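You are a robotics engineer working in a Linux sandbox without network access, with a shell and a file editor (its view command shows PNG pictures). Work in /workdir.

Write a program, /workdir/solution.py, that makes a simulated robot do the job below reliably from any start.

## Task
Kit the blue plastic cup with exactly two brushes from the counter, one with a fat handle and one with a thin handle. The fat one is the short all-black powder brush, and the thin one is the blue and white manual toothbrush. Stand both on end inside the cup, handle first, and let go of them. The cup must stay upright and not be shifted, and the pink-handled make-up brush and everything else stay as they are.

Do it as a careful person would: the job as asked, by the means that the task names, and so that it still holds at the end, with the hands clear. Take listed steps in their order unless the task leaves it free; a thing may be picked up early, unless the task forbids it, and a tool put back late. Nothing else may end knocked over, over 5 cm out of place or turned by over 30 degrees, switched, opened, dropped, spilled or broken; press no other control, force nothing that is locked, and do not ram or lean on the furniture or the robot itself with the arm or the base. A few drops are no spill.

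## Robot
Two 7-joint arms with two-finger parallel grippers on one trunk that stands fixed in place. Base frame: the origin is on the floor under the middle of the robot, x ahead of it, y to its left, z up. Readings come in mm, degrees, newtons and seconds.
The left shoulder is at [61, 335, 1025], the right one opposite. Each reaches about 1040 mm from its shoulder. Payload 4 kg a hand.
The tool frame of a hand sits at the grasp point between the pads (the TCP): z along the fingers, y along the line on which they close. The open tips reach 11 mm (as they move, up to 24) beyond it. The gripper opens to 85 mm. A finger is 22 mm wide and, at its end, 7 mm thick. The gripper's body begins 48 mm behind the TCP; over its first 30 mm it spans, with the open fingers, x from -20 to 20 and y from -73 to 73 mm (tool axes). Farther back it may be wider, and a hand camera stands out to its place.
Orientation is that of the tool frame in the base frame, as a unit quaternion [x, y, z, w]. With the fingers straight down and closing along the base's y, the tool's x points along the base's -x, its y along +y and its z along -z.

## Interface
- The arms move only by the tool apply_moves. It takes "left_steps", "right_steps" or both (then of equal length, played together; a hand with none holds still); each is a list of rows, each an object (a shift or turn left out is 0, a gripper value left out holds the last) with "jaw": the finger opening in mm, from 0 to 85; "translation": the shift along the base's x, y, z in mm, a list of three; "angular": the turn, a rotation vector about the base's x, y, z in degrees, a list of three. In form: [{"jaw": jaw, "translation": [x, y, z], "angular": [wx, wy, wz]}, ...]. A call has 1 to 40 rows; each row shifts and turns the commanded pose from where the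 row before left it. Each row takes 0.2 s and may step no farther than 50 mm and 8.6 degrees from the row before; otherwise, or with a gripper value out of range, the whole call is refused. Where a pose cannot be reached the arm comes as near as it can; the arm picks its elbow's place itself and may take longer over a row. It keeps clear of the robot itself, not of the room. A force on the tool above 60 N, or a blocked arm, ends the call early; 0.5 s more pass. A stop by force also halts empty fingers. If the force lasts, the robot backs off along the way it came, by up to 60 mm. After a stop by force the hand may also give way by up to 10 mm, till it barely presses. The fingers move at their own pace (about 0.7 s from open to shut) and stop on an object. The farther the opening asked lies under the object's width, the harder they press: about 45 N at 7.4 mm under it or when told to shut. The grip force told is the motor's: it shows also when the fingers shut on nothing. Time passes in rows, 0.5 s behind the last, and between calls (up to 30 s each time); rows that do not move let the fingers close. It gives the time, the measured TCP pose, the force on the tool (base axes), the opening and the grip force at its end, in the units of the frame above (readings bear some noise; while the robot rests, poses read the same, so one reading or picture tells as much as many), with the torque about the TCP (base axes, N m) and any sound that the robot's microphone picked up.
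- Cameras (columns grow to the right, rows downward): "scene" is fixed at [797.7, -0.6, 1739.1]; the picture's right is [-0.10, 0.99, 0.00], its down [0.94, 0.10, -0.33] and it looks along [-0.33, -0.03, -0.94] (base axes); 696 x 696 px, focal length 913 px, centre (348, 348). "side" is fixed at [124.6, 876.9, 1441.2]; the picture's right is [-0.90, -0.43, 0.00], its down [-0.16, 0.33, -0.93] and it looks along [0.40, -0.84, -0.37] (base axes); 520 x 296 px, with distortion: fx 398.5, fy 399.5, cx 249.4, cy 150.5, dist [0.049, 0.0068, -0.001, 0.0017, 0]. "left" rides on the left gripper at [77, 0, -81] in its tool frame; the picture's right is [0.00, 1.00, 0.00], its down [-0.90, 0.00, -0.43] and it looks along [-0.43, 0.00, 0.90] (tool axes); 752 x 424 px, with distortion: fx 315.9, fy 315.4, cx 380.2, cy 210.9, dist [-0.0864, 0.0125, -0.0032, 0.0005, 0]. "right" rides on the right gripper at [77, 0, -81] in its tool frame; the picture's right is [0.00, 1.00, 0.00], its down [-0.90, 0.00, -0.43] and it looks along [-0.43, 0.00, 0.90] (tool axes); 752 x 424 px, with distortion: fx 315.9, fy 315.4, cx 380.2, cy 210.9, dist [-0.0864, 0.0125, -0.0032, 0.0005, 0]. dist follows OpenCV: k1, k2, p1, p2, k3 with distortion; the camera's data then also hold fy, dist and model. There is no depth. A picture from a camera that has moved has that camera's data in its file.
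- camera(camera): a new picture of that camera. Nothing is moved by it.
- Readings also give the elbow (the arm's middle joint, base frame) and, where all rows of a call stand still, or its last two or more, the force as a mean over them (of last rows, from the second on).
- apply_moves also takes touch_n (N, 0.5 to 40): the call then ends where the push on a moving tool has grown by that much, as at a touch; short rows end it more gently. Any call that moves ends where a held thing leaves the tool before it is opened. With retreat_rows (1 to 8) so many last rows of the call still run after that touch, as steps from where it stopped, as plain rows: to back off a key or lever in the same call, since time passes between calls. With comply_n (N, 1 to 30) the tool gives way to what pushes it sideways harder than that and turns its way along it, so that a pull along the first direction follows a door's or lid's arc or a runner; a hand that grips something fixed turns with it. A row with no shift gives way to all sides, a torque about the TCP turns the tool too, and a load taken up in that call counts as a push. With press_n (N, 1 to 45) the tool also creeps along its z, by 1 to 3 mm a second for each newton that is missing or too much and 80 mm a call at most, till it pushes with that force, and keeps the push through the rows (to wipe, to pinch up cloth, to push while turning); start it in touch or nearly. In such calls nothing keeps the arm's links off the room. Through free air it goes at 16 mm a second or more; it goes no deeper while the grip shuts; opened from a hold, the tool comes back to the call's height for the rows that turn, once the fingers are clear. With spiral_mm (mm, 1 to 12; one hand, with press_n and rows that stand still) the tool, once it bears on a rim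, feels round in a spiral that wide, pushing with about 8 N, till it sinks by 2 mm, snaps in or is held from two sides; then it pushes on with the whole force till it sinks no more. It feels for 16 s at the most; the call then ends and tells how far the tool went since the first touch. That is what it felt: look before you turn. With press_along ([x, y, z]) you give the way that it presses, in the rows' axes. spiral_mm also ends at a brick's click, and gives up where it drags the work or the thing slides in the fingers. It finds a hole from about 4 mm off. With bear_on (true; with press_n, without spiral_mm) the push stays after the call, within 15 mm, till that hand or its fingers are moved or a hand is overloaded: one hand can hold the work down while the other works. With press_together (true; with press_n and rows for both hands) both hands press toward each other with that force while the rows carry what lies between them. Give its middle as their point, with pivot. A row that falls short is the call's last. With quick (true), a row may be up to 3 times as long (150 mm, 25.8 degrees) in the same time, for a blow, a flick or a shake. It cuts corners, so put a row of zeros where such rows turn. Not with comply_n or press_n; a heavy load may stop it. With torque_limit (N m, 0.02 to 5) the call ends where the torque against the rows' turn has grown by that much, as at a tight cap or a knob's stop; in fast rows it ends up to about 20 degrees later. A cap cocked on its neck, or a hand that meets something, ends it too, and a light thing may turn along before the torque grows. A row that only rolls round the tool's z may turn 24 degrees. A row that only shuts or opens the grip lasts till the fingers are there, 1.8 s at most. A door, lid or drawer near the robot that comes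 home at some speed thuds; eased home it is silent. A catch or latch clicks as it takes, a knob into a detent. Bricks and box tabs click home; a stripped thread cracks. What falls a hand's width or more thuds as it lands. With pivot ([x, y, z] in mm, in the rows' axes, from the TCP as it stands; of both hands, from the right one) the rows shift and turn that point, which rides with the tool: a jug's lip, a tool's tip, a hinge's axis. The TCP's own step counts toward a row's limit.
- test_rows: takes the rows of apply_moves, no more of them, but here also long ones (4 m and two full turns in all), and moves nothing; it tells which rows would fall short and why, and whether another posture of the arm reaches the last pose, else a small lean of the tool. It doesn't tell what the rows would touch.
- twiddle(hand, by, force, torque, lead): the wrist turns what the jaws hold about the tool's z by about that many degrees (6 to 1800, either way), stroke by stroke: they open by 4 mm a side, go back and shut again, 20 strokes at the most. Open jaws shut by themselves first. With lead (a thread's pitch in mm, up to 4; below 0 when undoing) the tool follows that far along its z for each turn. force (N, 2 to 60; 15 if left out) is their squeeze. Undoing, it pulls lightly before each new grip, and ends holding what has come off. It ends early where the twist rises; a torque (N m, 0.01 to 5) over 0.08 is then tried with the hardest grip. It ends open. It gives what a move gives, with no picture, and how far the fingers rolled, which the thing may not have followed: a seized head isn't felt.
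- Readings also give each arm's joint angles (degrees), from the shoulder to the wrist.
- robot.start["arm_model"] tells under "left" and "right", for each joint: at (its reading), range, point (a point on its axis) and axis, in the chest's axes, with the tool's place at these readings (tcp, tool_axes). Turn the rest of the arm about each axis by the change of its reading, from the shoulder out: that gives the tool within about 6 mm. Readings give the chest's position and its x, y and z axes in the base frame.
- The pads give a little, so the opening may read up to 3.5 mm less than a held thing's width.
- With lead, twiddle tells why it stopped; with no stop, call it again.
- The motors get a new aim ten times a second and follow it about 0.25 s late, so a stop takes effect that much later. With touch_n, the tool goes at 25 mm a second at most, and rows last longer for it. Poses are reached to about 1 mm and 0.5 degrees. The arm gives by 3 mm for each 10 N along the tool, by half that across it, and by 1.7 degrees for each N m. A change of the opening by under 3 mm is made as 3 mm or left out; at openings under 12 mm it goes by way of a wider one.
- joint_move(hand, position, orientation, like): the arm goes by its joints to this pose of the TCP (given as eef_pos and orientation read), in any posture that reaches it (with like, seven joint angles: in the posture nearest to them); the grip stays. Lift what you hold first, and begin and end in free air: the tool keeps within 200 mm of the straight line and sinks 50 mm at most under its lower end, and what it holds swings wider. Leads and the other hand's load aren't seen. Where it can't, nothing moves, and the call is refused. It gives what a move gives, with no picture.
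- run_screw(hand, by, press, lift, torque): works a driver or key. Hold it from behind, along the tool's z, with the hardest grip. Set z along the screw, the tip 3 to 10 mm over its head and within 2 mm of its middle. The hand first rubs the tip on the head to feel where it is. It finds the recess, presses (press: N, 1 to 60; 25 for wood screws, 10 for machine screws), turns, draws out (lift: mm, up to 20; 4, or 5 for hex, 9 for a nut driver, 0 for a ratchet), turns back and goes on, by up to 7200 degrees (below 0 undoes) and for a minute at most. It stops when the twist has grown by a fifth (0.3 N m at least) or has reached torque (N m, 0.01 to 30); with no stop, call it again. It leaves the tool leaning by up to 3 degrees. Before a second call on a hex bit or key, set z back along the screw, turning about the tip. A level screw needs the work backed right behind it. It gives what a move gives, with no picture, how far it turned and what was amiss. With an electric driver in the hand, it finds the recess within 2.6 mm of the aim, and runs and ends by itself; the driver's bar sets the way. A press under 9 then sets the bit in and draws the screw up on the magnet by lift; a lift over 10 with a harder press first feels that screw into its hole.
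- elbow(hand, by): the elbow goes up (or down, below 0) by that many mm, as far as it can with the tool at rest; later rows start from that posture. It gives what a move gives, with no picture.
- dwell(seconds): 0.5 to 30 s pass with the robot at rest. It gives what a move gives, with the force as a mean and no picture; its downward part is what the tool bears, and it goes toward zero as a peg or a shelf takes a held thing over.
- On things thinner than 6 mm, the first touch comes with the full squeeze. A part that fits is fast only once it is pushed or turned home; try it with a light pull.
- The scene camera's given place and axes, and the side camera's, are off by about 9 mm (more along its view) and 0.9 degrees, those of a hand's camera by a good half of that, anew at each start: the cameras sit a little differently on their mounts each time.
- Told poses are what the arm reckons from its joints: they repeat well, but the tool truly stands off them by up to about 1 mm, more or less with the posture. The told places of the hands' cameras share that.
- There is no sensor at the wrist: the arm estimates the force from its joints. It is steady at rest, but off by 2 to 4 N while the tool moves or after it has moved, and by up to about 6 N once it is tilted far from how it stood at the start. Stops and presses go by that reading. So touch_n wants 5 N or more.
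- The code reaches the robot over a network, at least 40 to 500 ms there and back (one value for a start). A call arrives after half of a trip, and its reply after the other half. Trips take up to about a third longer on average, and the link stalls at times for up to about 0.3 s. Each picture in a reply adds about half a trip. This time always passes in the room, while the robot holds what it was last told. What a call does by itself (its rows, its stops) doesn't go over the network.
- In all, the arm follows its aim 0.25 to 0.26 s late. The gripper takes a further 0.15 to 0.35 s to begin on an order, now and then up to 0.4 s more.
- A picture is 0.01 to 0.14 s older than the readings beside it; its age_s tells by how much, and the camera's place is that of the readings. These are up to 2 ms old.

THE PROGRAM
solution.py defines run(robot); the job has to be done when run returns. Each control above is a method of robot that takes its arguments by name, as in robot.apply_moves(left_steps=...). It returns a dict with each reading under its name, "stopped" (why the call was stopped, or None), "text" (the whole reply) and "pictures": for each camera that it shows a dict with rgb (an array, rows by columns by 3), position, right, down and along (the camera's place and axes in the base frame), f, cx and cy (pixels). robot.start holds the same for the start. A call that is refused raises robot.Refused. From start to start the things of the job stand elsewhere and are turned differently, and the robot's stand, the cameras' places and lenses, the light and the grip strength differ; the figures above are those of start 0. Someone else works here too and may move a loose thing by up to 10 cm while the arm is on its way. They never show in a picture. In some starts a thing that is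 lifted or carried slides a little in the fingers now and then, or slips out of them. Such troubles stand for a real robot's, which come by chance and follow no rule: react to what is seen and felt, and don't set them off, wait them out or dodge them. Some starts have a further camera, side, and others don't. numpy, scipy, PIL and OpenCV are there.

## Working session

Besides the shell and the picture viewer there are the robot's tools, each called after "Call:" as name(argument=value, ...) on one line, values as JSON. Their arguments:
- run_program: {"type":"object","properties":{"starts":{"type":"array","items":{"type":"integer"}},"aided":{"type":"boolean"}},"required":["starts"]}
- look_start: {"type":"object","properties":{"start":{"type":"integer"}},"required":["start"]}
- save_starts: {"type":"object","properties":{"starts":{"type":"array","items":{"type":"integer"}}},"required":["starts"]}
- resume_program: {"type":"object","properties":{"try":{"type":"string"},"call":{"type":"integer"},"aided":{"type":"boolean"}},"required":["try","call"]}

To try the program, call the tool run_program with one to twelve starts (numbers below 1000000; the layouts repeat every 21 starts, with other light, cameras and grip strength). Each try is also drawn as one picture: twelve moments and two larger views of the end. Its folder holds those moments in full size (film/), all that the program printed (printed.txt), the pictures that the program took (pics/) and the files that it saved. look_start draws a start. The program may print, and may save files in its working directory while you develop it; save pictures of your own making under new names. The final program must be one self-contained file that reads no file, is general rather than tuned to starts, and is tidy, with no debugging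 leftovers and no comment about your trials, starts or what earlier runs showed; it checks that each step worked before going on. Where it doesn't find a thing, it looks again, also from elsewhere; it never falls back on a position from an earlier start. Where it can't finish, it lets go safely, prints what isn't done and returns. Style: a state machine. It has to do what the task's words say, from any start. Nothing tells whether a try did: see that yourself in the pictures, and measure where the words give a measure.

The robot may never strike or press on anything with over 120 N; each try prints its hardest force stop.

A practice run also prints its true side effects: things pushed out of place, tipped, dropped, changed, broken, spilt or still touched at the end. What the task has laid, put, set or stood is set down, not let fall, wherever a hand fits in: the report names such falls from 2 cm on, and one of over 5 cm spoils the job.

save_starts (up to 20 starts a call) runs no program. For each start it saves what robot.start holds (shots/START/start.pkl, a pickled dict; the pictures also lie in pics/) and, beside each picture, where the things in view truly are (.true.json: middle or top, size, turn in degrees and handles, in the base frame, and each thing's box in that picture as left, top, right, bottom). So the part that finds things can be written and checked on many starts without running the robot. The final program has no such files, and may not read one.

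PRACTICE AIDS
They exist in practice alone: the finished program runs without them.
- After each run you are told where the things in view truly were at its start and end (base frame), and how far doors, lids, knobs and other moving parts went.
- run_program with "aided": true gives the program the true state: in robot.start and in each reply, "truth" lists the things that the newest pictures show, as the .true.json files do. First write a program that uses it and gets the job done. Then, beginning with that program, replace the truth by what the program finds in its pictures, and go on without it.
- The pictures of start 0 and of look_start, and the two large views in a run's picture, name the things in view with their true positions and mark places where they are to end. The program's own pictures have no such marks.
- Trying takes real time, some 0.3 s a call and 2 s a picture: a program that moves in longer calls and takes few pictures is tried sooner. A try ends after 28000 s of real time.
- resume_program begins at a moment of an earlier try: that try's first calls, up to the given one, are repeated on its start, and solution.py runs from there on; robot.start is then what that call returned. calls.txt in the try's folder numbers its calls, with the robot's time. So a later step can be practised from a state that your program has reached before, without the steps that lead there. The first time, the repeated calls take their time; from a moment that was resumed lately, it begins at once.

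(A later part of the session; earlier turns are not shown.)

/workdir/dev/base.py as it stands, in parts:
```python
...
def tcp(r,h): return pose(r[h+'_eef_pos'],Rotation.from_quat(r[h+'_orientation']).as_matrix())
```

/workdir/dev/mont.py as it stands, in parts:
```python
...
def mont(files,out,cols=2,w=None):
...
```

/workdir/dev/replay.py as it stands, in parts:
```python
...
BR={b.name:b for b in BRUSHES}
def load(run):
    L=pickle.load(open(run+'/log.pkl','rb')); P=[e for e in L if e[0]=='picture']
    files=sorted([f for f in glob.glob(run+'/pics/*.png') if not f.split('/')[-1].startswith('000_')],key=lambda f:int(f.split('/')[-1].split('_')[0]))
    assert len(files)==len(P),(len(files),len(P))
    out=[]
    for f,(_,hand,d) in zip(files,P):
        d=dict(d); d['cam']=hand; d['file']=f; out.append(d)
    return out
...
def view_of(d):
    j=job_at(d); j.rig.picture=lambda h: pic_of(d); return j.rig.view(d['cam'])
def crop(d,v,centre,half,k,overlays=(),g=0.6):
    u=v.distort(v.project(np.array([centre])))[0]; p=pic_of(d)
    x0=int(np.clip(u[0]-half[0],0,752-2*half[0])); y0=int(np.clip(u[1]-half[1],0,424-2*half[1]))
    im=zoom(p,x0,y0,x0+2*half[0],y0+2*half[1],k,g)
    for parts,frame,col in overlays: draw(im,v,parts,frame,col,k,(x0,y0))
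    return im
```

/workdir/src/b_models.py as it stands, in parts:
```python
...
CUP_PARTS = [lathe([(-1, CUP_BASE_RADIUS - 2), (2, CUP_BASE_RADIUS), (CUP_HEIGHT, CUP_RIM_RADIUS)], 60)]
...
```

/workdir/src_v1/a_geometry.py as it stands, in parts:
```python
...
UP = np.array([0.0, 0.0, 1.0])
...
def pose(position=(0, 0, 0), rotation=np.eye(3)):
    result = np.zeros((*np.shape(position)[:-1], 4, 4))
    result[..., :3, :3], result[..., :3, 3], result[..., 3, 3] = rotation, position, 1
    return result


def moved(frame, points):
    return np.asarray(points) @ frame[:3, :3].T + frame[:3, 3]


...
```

View /workdir/runs/011_start0/film.png

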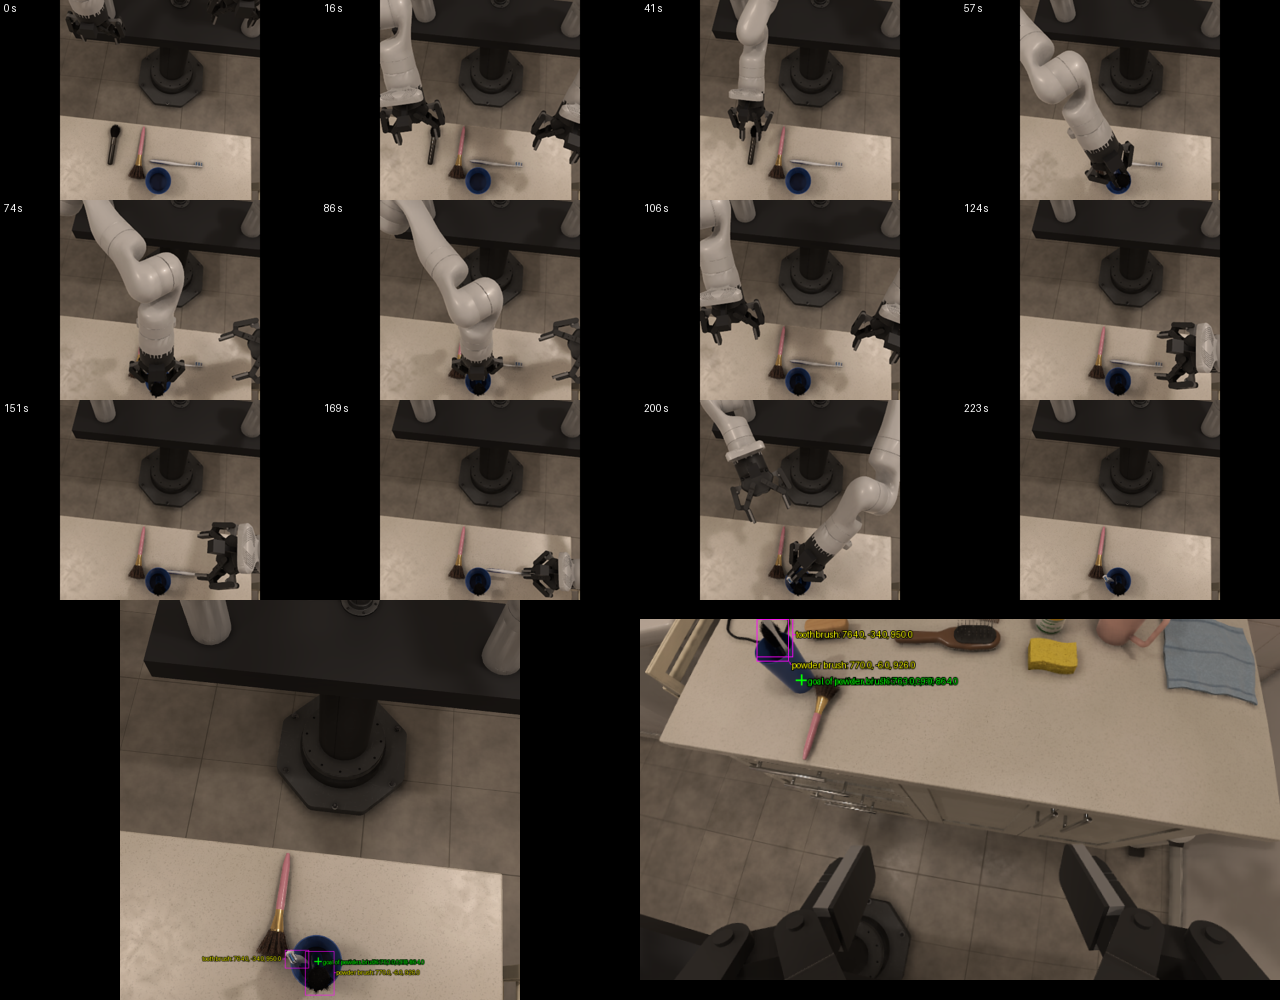

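```bash
cd /workdir; cat > dev/brief.sh <<'E'
#!/bin/sh
for r in "$@"; do echo "== $r"; grep -v 'stopped in row.*changed by' $r/dev.txt | sed -e 's/lying True \(.*\) \[[0-9., ]*\]$/lying True \1/' -e 's/(1 is at the shoulder)//' -e 's/another posture of the arm reaches the last pose/other posture/' -e 's/  */ /g' | grep -v '^ cup [0-2]\.' | cut -c1-210; done
E
chmod +x dev/brief.sh; dev/brief.sh runs/011_start18 runs/011_start2 runs/011_start34
```

```text
== runs/011_start18
SURVEY None t=0.0 pic#0
 lying True [ 711.2 -119.9 872.6] -179.7 err [-2.8 0.1 0.6] tilt 86.4 true 86
PLAN powder brush t=18.3 pic#6
 ('left', False, 87, 40, 0) room 34.4
APPROACH powder brush t=31.5 pic#6
 lying True [ 710.5 -119.2 872.6] -179.8 err [-3.5 0.8 0.6] tilt 86.4 true 86
 lying True [ 711.9 -118.8 872.6] -179.7 err [-2.1 1.2 0.6] tilt 86.4 true 86
TAKE powder brush t=39.0 pic#8
 touch_down 860.0061826870585 [-0. -0.9 -2.7] counter 860.6
 lies_at True [ 0.3 -0.2 1. ] 0.81 n126 s102
 gap 18.5 tcp [ 691.7 -118.6 940.4] F [-2.1, 1.6, -1.2] off 
CARRY powder brush t=48.3 pic#9
 test_rows: left hand would fall short: row 39 (row 39: joint 7 at its end ; short by 8.0 mm and 1.0 degrees; other posture)
 way 4.1 az -32 [-9.9 -2.5 3.6 13.3 2. 15.6] q [15.9, 42.4, 22.1, 55.3, -41.5, 55.0, -137.2]
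AIM powder brush t=59.8 pic#9
 held 2.5 [ 0.4 0. -0.3 0.6 -0.4 -0.2 -0. 0.1] 0.71 n75 s53 / [ 0.5 0. -0.4 2. -0.6 -0.1 0.1 0.1] 0.76 n81 s62 err [-0.2 0.3 3.8] tilt 3.4 true 3
 way 4.6 az -32 [-5.9 -1. 4.6 11.3 0.7 15.9] q [16.1, 40.2, 20.4, 61.3, -43.0, 49.0, -132.1]
LOWER powder brush t=61.7 pic#11
 held 0.7 [-0.3 -0.1 0.2 0. 0. 0.2 -0. -0.1] 0.99 n70 s69 / [-0.4 -0.9 0.3 0.2 -0.3 0.1 0.2 -0.1] 0.97 n70 s68 err [-0.2 -0.2 4. ] tilt 4.6 true 4
 gap 18.5 tcp [805.7 151.8 951.4] F [-0.7, 0.8, -0.3] off [ 0.6 -0.1 -0.8]
RELEASE powder brush t=68.1 pic#13
VERIFY powder brush t=72.7 pic#13
 standing powder brush True [ -2.5 2.7 19.3 -10.7 0.9 7.8] 0.60 n76 s46 / [ -8.5 3.7 19.3 -11. 1.8 -2.3] 0.53 n68 s36 err [ 1.2 -0.5 0.6] tilt 15.1 true 16
SURVEY powder brush t=84.2 pic#16
 cup 3.4 [809.6 153.2 859.9] share 0.78 n 108 err [ 1.6 2.2 -0.1]
 lying True [749.6 93. 866.5] 89.6 err [ 2.6 -0. 0.5] tilt 90.0 true 89
PLAN toothbrush t=90.3 pic#18
 ('right', True, 118, 48, -10) room 7.0
APPROACH toothbrush t=99.8 pic#18
 lying True [750.3 92.3 866.5] 90.3 err [ 3.3 -0.7 0.5] tilt 90.0 true 89
 cup None [807.5 151.1 860.1] share 0.25 n 23 
 lying True [750. 91.2 866.5] 90.9 err [ 3. -1.8 0.5] tilt 90.0 true 89
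TAKE toothbrush t=109.0 pic#20
 touch_down 859.9711429671554 [ 0.6 0. -1.4] counter 860.0
 lies_at True [ 1.1 -3.9 -0.2] 0.65 n115 s74
 gap 5.9 tcp [747.8 109.1 940.9] F [-1.0, -2.0, 0.9] off 
LAY_DOWN toothbrush t=120.3 pic#21
 touch_down 860.823443526587 [ 0. 0.2 -0.1] counter 860.0
SURVEY toothbrush t=132.4 pic#21
 lying True [703.6 110.2 866.5] 89.2 err [2.6 0.2 0.5] tilt 90.0 true 89
PLAN toothbrush t=140.8 pic#23
 ('left', False, 128, 48, 0) room 18.4
APPROACH toothbrush t=151.1 pic#23
 cup None [808.7 152.5 860.2] share 0.15 n 12 
 lying True [702.7 110.5 866.5] 89.3 err [1.7 0.5 0.5] tilt 90.0 true 89
 cup None [808.7 152.5 860.2] share 0.59 n 43 
 lying True [703.4 109.4 866.5] 89.2 err [ 2.4 -0.6 0.5] tilt 90.0 true 89
TAKE toothbrush t=160.7 pic#25
 touch_down 859.1621701686713 [-0.3 -0. -2. ] counter 860.0
 lies_at True [-0. -0.3 0. ] 0.71 n171 s121
 gap 5.9 tcp [703.4 153.7 940.6] F [0.5, 3.0, -2.4] off 
CARRY toothbrush t=171.7 pic#26
 way 2.9 az -32 [-11.4 -13.7 2.6 4.1 3.6 0.5] q [6.9, 36.3, 6.2, 54.0, -32.2, 54.0, -142.0]
AIM toothbrush t=186.3 pic#26
 held 18.5 [-0.6 -0.3 0.7 0.4 -0. 0.1 -0.2 -0. ] 0.41 n102 s42 / [-0.7 -9. 0.6 -0.1 0.5 0.1 -0.4 -0.1] 0.70 n161 s112 err [-1.9 -3. 0.1] tilt 6.1 true 174
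 standing powder brush True [ -1.9 2.2 18.5 -10.2 0.4 -1. ] 0.74 n52 s39 / [ -8.6 5.2 18.9 -10.6 1.1 -10.3] 0.66 n45 s30 err [ 1.9 -1.4 -0.3] tilt 14.0 true 16
 way 2.9 az -32 [-11.4 -13.7 2.6 4.1 3.6 0.5] q [9.2, 44.0, 10.7, 33.6, -27.1, 73.0, -153.1]
AIM toothbrush t=192.0 pic#28
 held 0.9 [ 0.1 -0.1 -0.1 0.1 0.4 -0.4 -0.3 -0.1] 0.74 n170 s126 / [ 0.2 -0.2 -0.1 0. 0.6 -0.4 -0.4 -0.2] 0.78 n177 s137 err [-3. -3.5 -0.6] tilt 4.9 true 175
 standing powder brush True [ -0.5 2.3 18.6 -10.2 0.6 -7.7] 0.63 n53 s33 / [ -8.9 2.7 19.2 -10.7 0.7 -14.8] 0.59 n49 s29 err [ 2.2 -1.1 0.1] tilt 13.4 true 16
 way 2.9 az -32 [-11.4 -13.7 2.6 4.1 3.6 0.5] q [8.9, 45.0, 10.7, 31.2, -27.1, 74.8, -153.7]
LOWER toothbrush t=197.0 pic#30
 held 8.5 [-0.1 0.4 0.1 0.2 -0.1 0.1 -0.1 -0. ] 0.72 n142 s103 / [-0.1 0.4 0.1 -8.5 0.1 -0.2 -0.1 0.1] 0.78 n143 s112 err [-3.7 -3. -9.1] tilt 5.6 true 175
 gap 5.9 tcp [ 801.4 158.7 1144.4] F [-0.1, 1.9, -1.1] off [ 12.4 2.5 143.4]
AIM toothbrush t=207.8 pic#32
 held 8.2 [-0.2 -0.4 0.1 0.1 0. -0.3 -0. 0. ] 0.66 n156 s104 / [ 0. -0.5 -0. 8.2 0. -0. 0.1 -0. ] 0.80 n183 s146 err [-3.2 -3.4 -0.9] tilt 5.3 true 175
 standing powder brush True [ -0. 1.9 18.5 -10.4 0.3 -1.9] 0.66 n54 s36 / [ -9.6 3.9 19.2 -10.8 0.5 -6.3] 0.57 n47 s27 err [ 2.2 -1.6 -0.2] tilt 13.1 true 16
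 way 2.9 az -32 [-11.4 -13.7 2.6 4.1 3.6 0.5] q [9.2, 44.2, 11.0, 32.8, -27.3, 73.5, -153.2]
LOWER toothbrush t=212.8 pic#34
 held 1.0 [-0. 0.4 0. -0.1 0.1 0.3 0. -0. ] 0.73 n145 s106 / [-0. 0.6 -0. -0.2 -0. 0.3 0. 0.1] 0.73 n146 s107 err [-3.4 -2.4 -1. ] tilt 5.4 true 175
 gap 5.9 tcp [ 789.1 156.1 1001. ] F [0.6, 2.1, 1.3] off [-0.1 0.1 -0.3]
RELEASE toothbrush t=223.3 pic#36
VERIFY toothbrush t=227.8 pic#36
 standing powder brush True [ 1.5 -0.5 20.6 -8.1 1. -7.5] 0.72 n84 s60 / [-8.4 3. 20.1 -7.7 2. 3.8] 0.56 n69 s39 err [ 1.5 -2. 0.8] tilt 12.2 true 16
 standing toothbrush True [-20.5 -5.4 11.5 28. 0.9 -22.8] 0.70 n150 s105 / [ -8.7 -15.1 7.9 26.5 -1.5 -13.2] 0.48 n95 s46 err [-2.9 -0.5 2. ] tilt 26.0 true 153
SURVEY toothbrush t=239.6 pic#39
FINISH toothbrush t=239.6 pic#39
real 338 cpu 62
== runs/011_start2
SURVEY None t=0.0 pic#0
 lying True [ 711.9 -120.8 874.5] -179.8 err [-2.1 -0.8 2.5] tilt 86.4 true 86
PLAN powder brush t=18.9 pic#6
 ('left', False, 87, 40, 0) room 34.3
APPROACH powder brush t=31.8 pic#6
 lying True [ 710.5 -121.4 874.5] -179.9 err [-3.5 -1.4 2.5] tilt 86.4 true 86
 cup None [757.8 246.4 862.4] 
 lying True [ 711. -121.7 874.5] -180.0 err [-3. -1.7 2.5] tilt 86.4 true 86
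TAKE powder brush t=39.6 pic#8
 touch_down 859.7103730431769 [-0.4 -1. -4.8] counter 862.5
 lies_at True [0.7 0.1 1.4] 0.84 n137 s114
 gap 18.4 tcp [ 691.7 -121.3 937. ] F [-0.2, 0.8, -1.9] off 
CARRY powder brush t=48.9 pic#9
 way 4.1 az -25 [-9.9 -2.5 3.6 13.3 2. 15.6] q [-32.6, 49.5, -71.8, 70.9, 48.8, 50.7, 172.5]
AIM powder brush t=61.1 pic#9
 cup 4.1 [758.4 249.7 860.1] share 0.71 n 100 err [ 0.4 -0.3 0.1]
 held 9.2 [ 0.3 0.2 -0.2 -0.2 0.5 -0.2 -0.2 0.1] 0.38 n41 s16 / [-0.1 7.9 -0. -4.2 -1.5 -0.4 2.1 0.2] 0.82 n103 s84 err [-1.1 0.2 3. ] tilt 6.0 true 6
 way 4.3 az -25 [-9. 2.1 5.4 13.5 -1.6 16.8] q [-37.4, 45.3, -69.1, 84.1, 55.5, 33.1, 164.8]
AIM powder brush t=63.5 pic#11
 held 0.7 [-0. -0.3 0. -0.1 -0.2 -0.3 0.3 0. ] 0.82 n101 s83 / [-0. -0.7 0. -1.3 -0.9 -0.2 -0.3 -0. ] 0.81 n100 s81 err [-0.3 -0.3 2.6] tilt 4.0 true 4
 way 4.1 az -25 [-9. 2.1 5.4 13.5 -1.6 16.8] q [-37.3, 45.2, -69.1, 84.0, 55.4, 33.2, 164.7]
LOWER powder brush t=65.4 pic#13
 held 0.5 [ 0. -0.2 -0. -0. -0.1 0.1 0.1 -0.2] 0.95 n80 s76 / [-0.1 -0.9 0.1 2.8 -0.1 -0. 1. 0. ] 0.89 n77 s68 err [-0.3 -0.7 2.8] tilt 7.0 true 7
 gap 18.0 tcp [754.9 250.6 959.6] F [-0.6, 0.8, 0.8] off [ 0.2 -0.7 0.3]
RELEASE powder brush t=71.7 pic#15
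VERIFY powder brush t=76.7 pic#15
 standing powder brush True [ -4.6 2.9 18.5 -10.7 1.8 -1.2] 0.58 n72 s42 / [ -5.9 2.9 18.3 -10.7 2. 0.4] 0.55 n69 s38 err [ 1.6 -1.8 1.7] tilt 15.9 true 16
SURVEY powder brush t=89.7 pic#18
 lying True [750.6 91. 866.2] 90.0 err [ 3.6 -2. 0.2] tilt 90.0 true 89
PLAN toothbrush t=95.7 pic#20
 ('left', False, 118, 76, 10) room 19.5
APPROACH toothbrush t=109.2 pic#20
 lying True [751.4 91.1 866.2] 90.2 err [ 4.4 -1.9 0.2] tilt 90.0 true 89
 cup None [759.3 248.3 859.7] 
 lying True [750.7 84.4 866.2] 89.5 err [ 3.7 -8.6 0.2] tilt 90.0 true 89
TAKE toothbrush t=118.6 pic#22
 touch_down 859.8169174847301 [-0.1 1.4 -1.6] counter 859.7
 lies_at True [ 0. 2. -0.3] 0.61 n164 s100
 gap 7.2 tcp [745.7 110. 942.3] F [-2.0, 0.0, -1.6] off 
CARRY toothbrush t=128.4 pic#23
 way 3.9 az 11 [-16.7 -7.6 4.2 4.1 1.6 0. ] q [16.9, 23.8, -3.7, 104.2, 118.3, 34.7, 46.6]
AIM toothbrush t=140.3 pic#23
 held 9.3 [-0.2 -1.4 0.6 0.1 -0.4 -0.3 1.4 0.5] 0.57 n164 s93 / [-0.6 -3. 1.5 4.8 -0.9 -0.5 1.5 0.6] 0.78 n218 s169 err [ 0.1 -5.9 -1.6] tilt 0.7 true 179
 standing powder brush False [-4.5 2.9 18.3 -6.6 -0.1 0.2] 1.00 n12 s12 / [-8.4 -8.5 19.3 -2.9 -0.4 -1.2] 0.84 n16 s13 err [ 2.3 -1.1 1.1] tilt 15.9 true 16
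 way 3.9 az 11 [-16.7 -7.6 4.2 4.1 1.6 0. ] q [16.5, 22.5, -3.1, 102.9, 111.6, 30.1, 51.5]
AIM toothbrush t=145.7 pic#25
 held 1.0 [-0.1 0.1 0.3 0.1 -0.1 0.3 0.1 0.4] 0.75 n217 s162 / [-0.2 0. 0.2 2.9 0.5 0.5 0.2 0.7] 0.77 n218 s168 err [-0.2 -5.5 -1.4] tilt 4.5 true 175
 standing powder brush False [-4.7 3. 19.4 -4.7 -0.3 0.4] 0.94 n15 s14 / [-8.5 -8.4 18.7 -3.3 -0.4 1.7] 0.75 n15 s11 err [ 2.3 -1.2 1.1] tilt 15.9 true 16
 way 3.9 az 11 [-16.7 -7.6 4.2 4.1 1.6 0. ] q [16.9, 22.7, -3.0, 102.7, 110.6, 30.6, 52.1]
LOWER toothbrush t=151.2 pic#27
 cup 3.9 [756.1 247.1 860.5] share 0.80 n 106 err [-1.9 -2.9 0.5]
 held 1.7 [ 0.2 -0.4 -0.5 -0.1 -0.1 -0.4 0.4 0. ] 0.78 n164 s127 / [ 0.1 -0.9 -0.5 4.7 -0.6 -0.3 0.4 0.2] 0.77 n164 s126 err [ 0.9 -5.3 -1.9] tilt 4.2 true 176
 gap 5.9 tcp [728. 239.4 976.3] F [1.0, 1.3, 1.2] off [-0.9 -0. -0.7]
RELEASE toothbrush t=161.9 pic#29
VERIFY toothbrush t=166.6 pic#29
 standing powder brush True [-3.1 3.8 20. -6.8 1.4 -6.4] 0.61 n51 s31 / [-7.5 4.9 19.8 -6.8 1.7 6.1] 0.54 n45 s24 err [ 1.3 -3.8 1.1] tilt 15.0 true 16
 standing toothbrush True [-19.1 -11.5 5.1 29.4 0.4 -11.9] 0.79 n151 s119 / [ -8.7 -15.1 8. 28.9 -0.1 -13.7] 0.60 n111 s67 err [-0.2 -4. 1.8] tilt 26.4 true 152
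SURVEY toothbrush t=179.0 pic#32
FINISH toothbrush t=179.0 pic#32
real 265 cpu 47
== runs/011_start34
SURVEY None t=0.0 pic#0
 lying True [ 659.9 -121.7 870.3] -179.6 err [-4.1 -1.7 -1.7] tilt 86.4 true 86
PLAN powder brush t=20.0 pic#6
 ('right', False, 87, 40, 0) room 34.8
APPROACH powder brush t=32.3 pic#6
 lying True [ 659.7 -121.7 870. ] -179.7 err [-4.3 -1.7 -2. ] tilt 86.4 true 86
 lying True [ 662.8 -121.6 870.1] -179.7 err [-1.2 -1.6 -1.9] tilt 86.4 true 86
PLAN powder brush t=39.8 pic#8
 ('right', False, 87, 56, 0) room 13.3
APPROACH powder brush t=39.8 pic#8
 lying True [ 658.9 -121.7 870. ] -179.7 err [-5.1 -1.7 -2. ] tilt 86.4 true 86
 lying True [ 660.7 -121.6 870.1] -179.9 err [-3.3 -1.6 -1.9] tilt 86.4 true 86
TAKE powder brush t=56.8 pic#10
 touch_down 859.9189979306599 [-0.1 0.5 -0.4] counter 858.0
 lies_at True [ 1.3 -0.1 1. ] 0.85 n155 s131
 gap 18.0 tcp [ 642. -122.1 941.8] F [0.6, -0.3, -3.2] off 
CARRY powder brush t=66.8 pic#11
 way 6.2 az 28 [-8. 5.1 12.8 11.6 -3.1 15.7] q [-38.6, 50.9, -71.7, 88.2, 67.6, 21.2, 155.0]
AIM powder brush t=79.4 pic#11
 held 6.6 [-0. 0.1 0. -0.4 -0. 0.4 0.3 0. ] 0.65 n95 s61 / [-0.2 4.3 0.3 0.6 0.4 0.3 -0.8 0.1] 0.73 n108 s79 err [-1.1 -1.5 2.8] tilt 3.4 true 6
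 way 6.2 az 28 [-8. 5.1 12.8 11.6 -3.1 15.7] q [-38.6, 50.9, -71.7, 88.2, 67.6, 21.2, 155.0]
CARRY powder brush t=79.4 pic#13
 way 6.2 az 28 [-8. 5.1 12.8 11.6 -3.1 15.7] q [-38.5, 50.9, -71.6, 88.2, 67.6, 21.1, 154.9]
LAY_DOWN powder brush t=85.3 pic#13
 touch_down 863.0313947968334 [0.9 0.9 2. ] counter 859.9
SURVEY powder brush t=101.7 pic#13
 lying True [ 680.6 -131.6 871.6] -179.6 err [-3.4 -1.6 -0.4] tilt 86.4 true 86
PLAN powder brush t=109.0 pic#15
 ('right', False, 87, 40, 0) room 41.0
APPROACH powder brush t=119.4 pic#15
 lying True [ 678.8 -131.8 871.9] -179.5 err [-5.2 -1.8 -0.1] tilt 86.4 true 86
 lying True [ 681.5 -132.1 872. ] -179.7 err [-2.5 -2.1 -0. ] tilt 86.4 true 86
PLAN powder brush t=126.5 pic#17
 ('right', False, 87, 56, 0) room 13.6
APPROACH powder brush t=126.5 pic#17
 lying True [ 679.8 -131.6 871.9] -179.6 err [-4.2 -1.6 -0.1] tilt 86.4 true 86
 lying True [ 680.8 -131.8 872. ] -179.7 err [-3.2 -1.8 -0. ] tilt 86.4 true 86
TAKE powder brush t=142.3 pic#19
 touch_down 859.983376913674 [ 0.5 0. -2.2] counter 859.9
 lies_at True [0.2 0. 1.7] 0.81 n149 s121
 gap 18.8 tcp [ 661.1 -131.8 942.5] F [-0.9, -0.3, -1.2] off 
CARRY powder brush t=152.1 pic#20
 way 6.0 az 28 [-9.1 -2.5 12.2 12.8 1.4 17.2] q [-33.8, 43.4, -60.3, 90.5, 63.6, 14.3, 154.3]
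AIM powder brush t=165.1 pic#20
 held 2.1 [-0.4 0.1 0.5 -0.7 0.1 0.5 0.4 0. ] 0.70 n101 s71 / [-0.5 -0.2 0.6 -1.3 -0.2 0.4 0.4 0.1] 0.76 n108 s82 err [ 0.8 -0.5 2. ] tilt 4.7 true 5
 way 6.3 az 28 [-9.1 -2.5 12.2 12.8 1.4 17.2] q [-34.0, 44.1, -61.8, 89.7, 63.6, 15.9, 156.5]
LOWER powder brush t=167.3 pic#22
 cup 3.3 [ 771.2 -206.7 860.4] share 0.70 n 124 err [-2.8 -1.7 0.4]
 held 1.0 [ 0.4 0.2 -0.5 0.5 -0.1 0.1 -0.1 -0.1] 0.78 n80 s63 / [ 0.4 1.2 -0.6 0.8 -0.1 0.2 -0.1 0. ] 0.82 n83 s68 err [0.7 0.1 2.5] tilt 6.7 true 6
 gap 18.8 tcp [ 769.4 -207.7 963. ] F [-0.2, -0.5, -2.0] off [-1. 0.1 0.9]
RELEASE powder brush t=173.8 pic#24
VERIFY powder brush t=178.6 pic#24
 standing powder brush True [-4. -5.5 21. 10.4 1.1 -2.9] 0.47 n57 s27 / [-9.1 -3.1 20. 10. 1.6 5.9] 0.45 n54 s24 err [ 1. -0.6 0.2] tilt 17.3 true 16
SURVEY powder brush t=192.0 pic#27
 lying True [698.8 92.3 866.5] 89.8 err [ 1.8 -0.7 0.5] tilt 90.0 true 89
PLAN toothbrush t=198.4 pic#29
 ('left', False, 128, 48, 0) room 74.9
APPROACH toothbrush t=211.3 pic#29
 lying True [699.8 92.4 866.5] 90.2 err [ 2.8 -0.6 0.5] tilt 90.0 true 89
 cup None [ 774.5 -205.6 860. ] 
 lying True [699.9 92.7 866.5] 90.2 err [ 2.9 -0.3 0.5] tilt 90.0 true 89
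TAKE toothbrush t=221.1 pic#31
 touch_down 859.53524452569 [ 0.1 -0.4 -1.7] counter 860.0
 lies_at True [0.2 0.3 0.7] 0.63 n155 s98
 gap 6.0 tcp [699.7 138. 940.9] F [-1.3, 0.5, 1.0] off 
CARRY toothbrush t=231.0 pic#32
 way 2.5 az -55 [-16. 0.4 2. 0.6 -6.6 0. ] q [44.4, 51.3, 40.6, 32.2, -52.9, 59.6, -141.5]
AIM toothbrush t=244.2 pic#32
 held 1.6 [ 0.2 1. -0.2 0.5 -1.2 0.2 1. -0.4] 0.84 n205 s173 / [ 0.1 1.3 -0.2 1.4 -1.3 0.2 1.2 0.3] 0.85 n208 s177 err [-2.6 -2. -0.3] tilt 6.9 true 173
 standing powder brush True [-3.8 -4.6 19.8 9.3 0.6 1.3] 0.61 n38 s23 / [-10.5 -2.2 20.3 9.2 0.9 -0.7] 0.62 n37 s23 err [ 2.4 0.6 -0.5] tilt 16.1 true 16
 way 2.9 az -55 [-16. 0.4 2. 0.6 -6.6 0. ] q [45.6, 49.7, 40.1, 37.1, -53.5, 56.4, -139.2]
LOWER toothbrush t=249.4 pic#34
 held 0.8 [-0.1 0.2 0.2 0.2 -0.1 0.1 0. -0.4] 0.66 n121 s80 / [ -0.2 1.1 0.2 0.8 -0.3 0.2 0.3 180. ] 0.69 n124 s85 err [-2. -1.6 -0.2] tilt 6.9 true 173
 gap 6.0 tcp [ 741.3 -183. 995.9] F [-1.9, -0.8, 2.8] off [0.1 0.5 0.8]
RELEASE toothbrush t=260.0 pic#36
VERIFY toothbrush t=265.1 pic#36
 cup None [ 773.3 -203.2 859.3] share 0.60 n 124 
 standing powder brush True [-4.2 -3.9 20. 5.4 0.1 1.2] 0.61 n63 s39 / [-8.9 -4.5 20.5 4.8 1. -1.1] 0.60 n67 s40 err [-0.3 4.9 -0.8] tilt 15.2 true 17
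 standing toothbrush True [ -4.4 12.8 -19.9 -20.6 -0.7 280.8] 0.43 n66 s28 / [ 9.4 14.4 -21.9 -18.3 -2.2 -11.3] 0.62 n101 s62 err [-3.3 2. -2.3] tilt 24.7 true 151
SURVEY toothbrush t=276.4 pic#39
FINISH toothbrush t=276.4 pic#39
real 373 cpu 65
```

```bash
cd /workdir; cat >> dev/replay.py <<'E'
def nxt(D,i):
    for d in D[i+1:]:
        if d['readings']['t']>D[i]['readings']['t']+1.5 or d['state']!=D[i]['state']: return d
    return D[-1]
def show(run,i,centre='tool',half=(110,150),k=2,after=True):
    D=load(run) if isinstance(run,str) else run
    d=D[i]; v=view_of(d); n=nxt(D,i) if after else d; ov=[]
    if n['cup'] is not None: ov.append((CUP_PARTS,pose(n['cup']),(0,0,255)))
    ov+=[(BR[b].parts,f,(0,255,255)) for b,f in n['standing'].items()]
    b=BR.get(d['brush'])
    if d['held'] is not None:
        T=tcp(d['readings'],d['hand']); ov.append((b.parts,T@d['held'],(255,0,255)))
        if n['held'] is not None: ov.append((b.parts,T@n['held'],(0,255,0)))
        c=moved(T@d['held'],UP*b.length*0.4)
    elif d['state'] in('APPROACH','TAKE','SURVEY') and n['lying'] is not None:
        ov.append((b.parts,n['lying'],(0,255,0))); c=moved(n['lying'],UP*b.length/2)
    else: c=n['cup']+UP*90
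    if centre=='cup': c=n['cup']+UP*70
    return crop(d,v,c,half,k,ov)
E
cat > dev/t15.py <<'E'
exec(open('/workdir/dev/replay.py').read())
ims=[show('runs/011_start34',11,half=(100,170),k=2.5),show('runs/011_start34',12,half=(100,170),k=2.5),show('runs/011_start34',7,half=(100,170),k=2.5),show('runs/011_start2',21,half=(100,170),k=2.5),
show('runs/011_start18',30,half=(100,170),k=2.5),show('runs/011_start18',31,half=(100,170),k=2.5),show('runs/011_start0',13,'cup',half=(100,170),k=2.5),show('runs/011_start0',14,'cup',half=(100,170),k=2.5)]
mont(ims,'view/m.png',4)
E
python3 dev/t15.py
```

```text
(no output)
```

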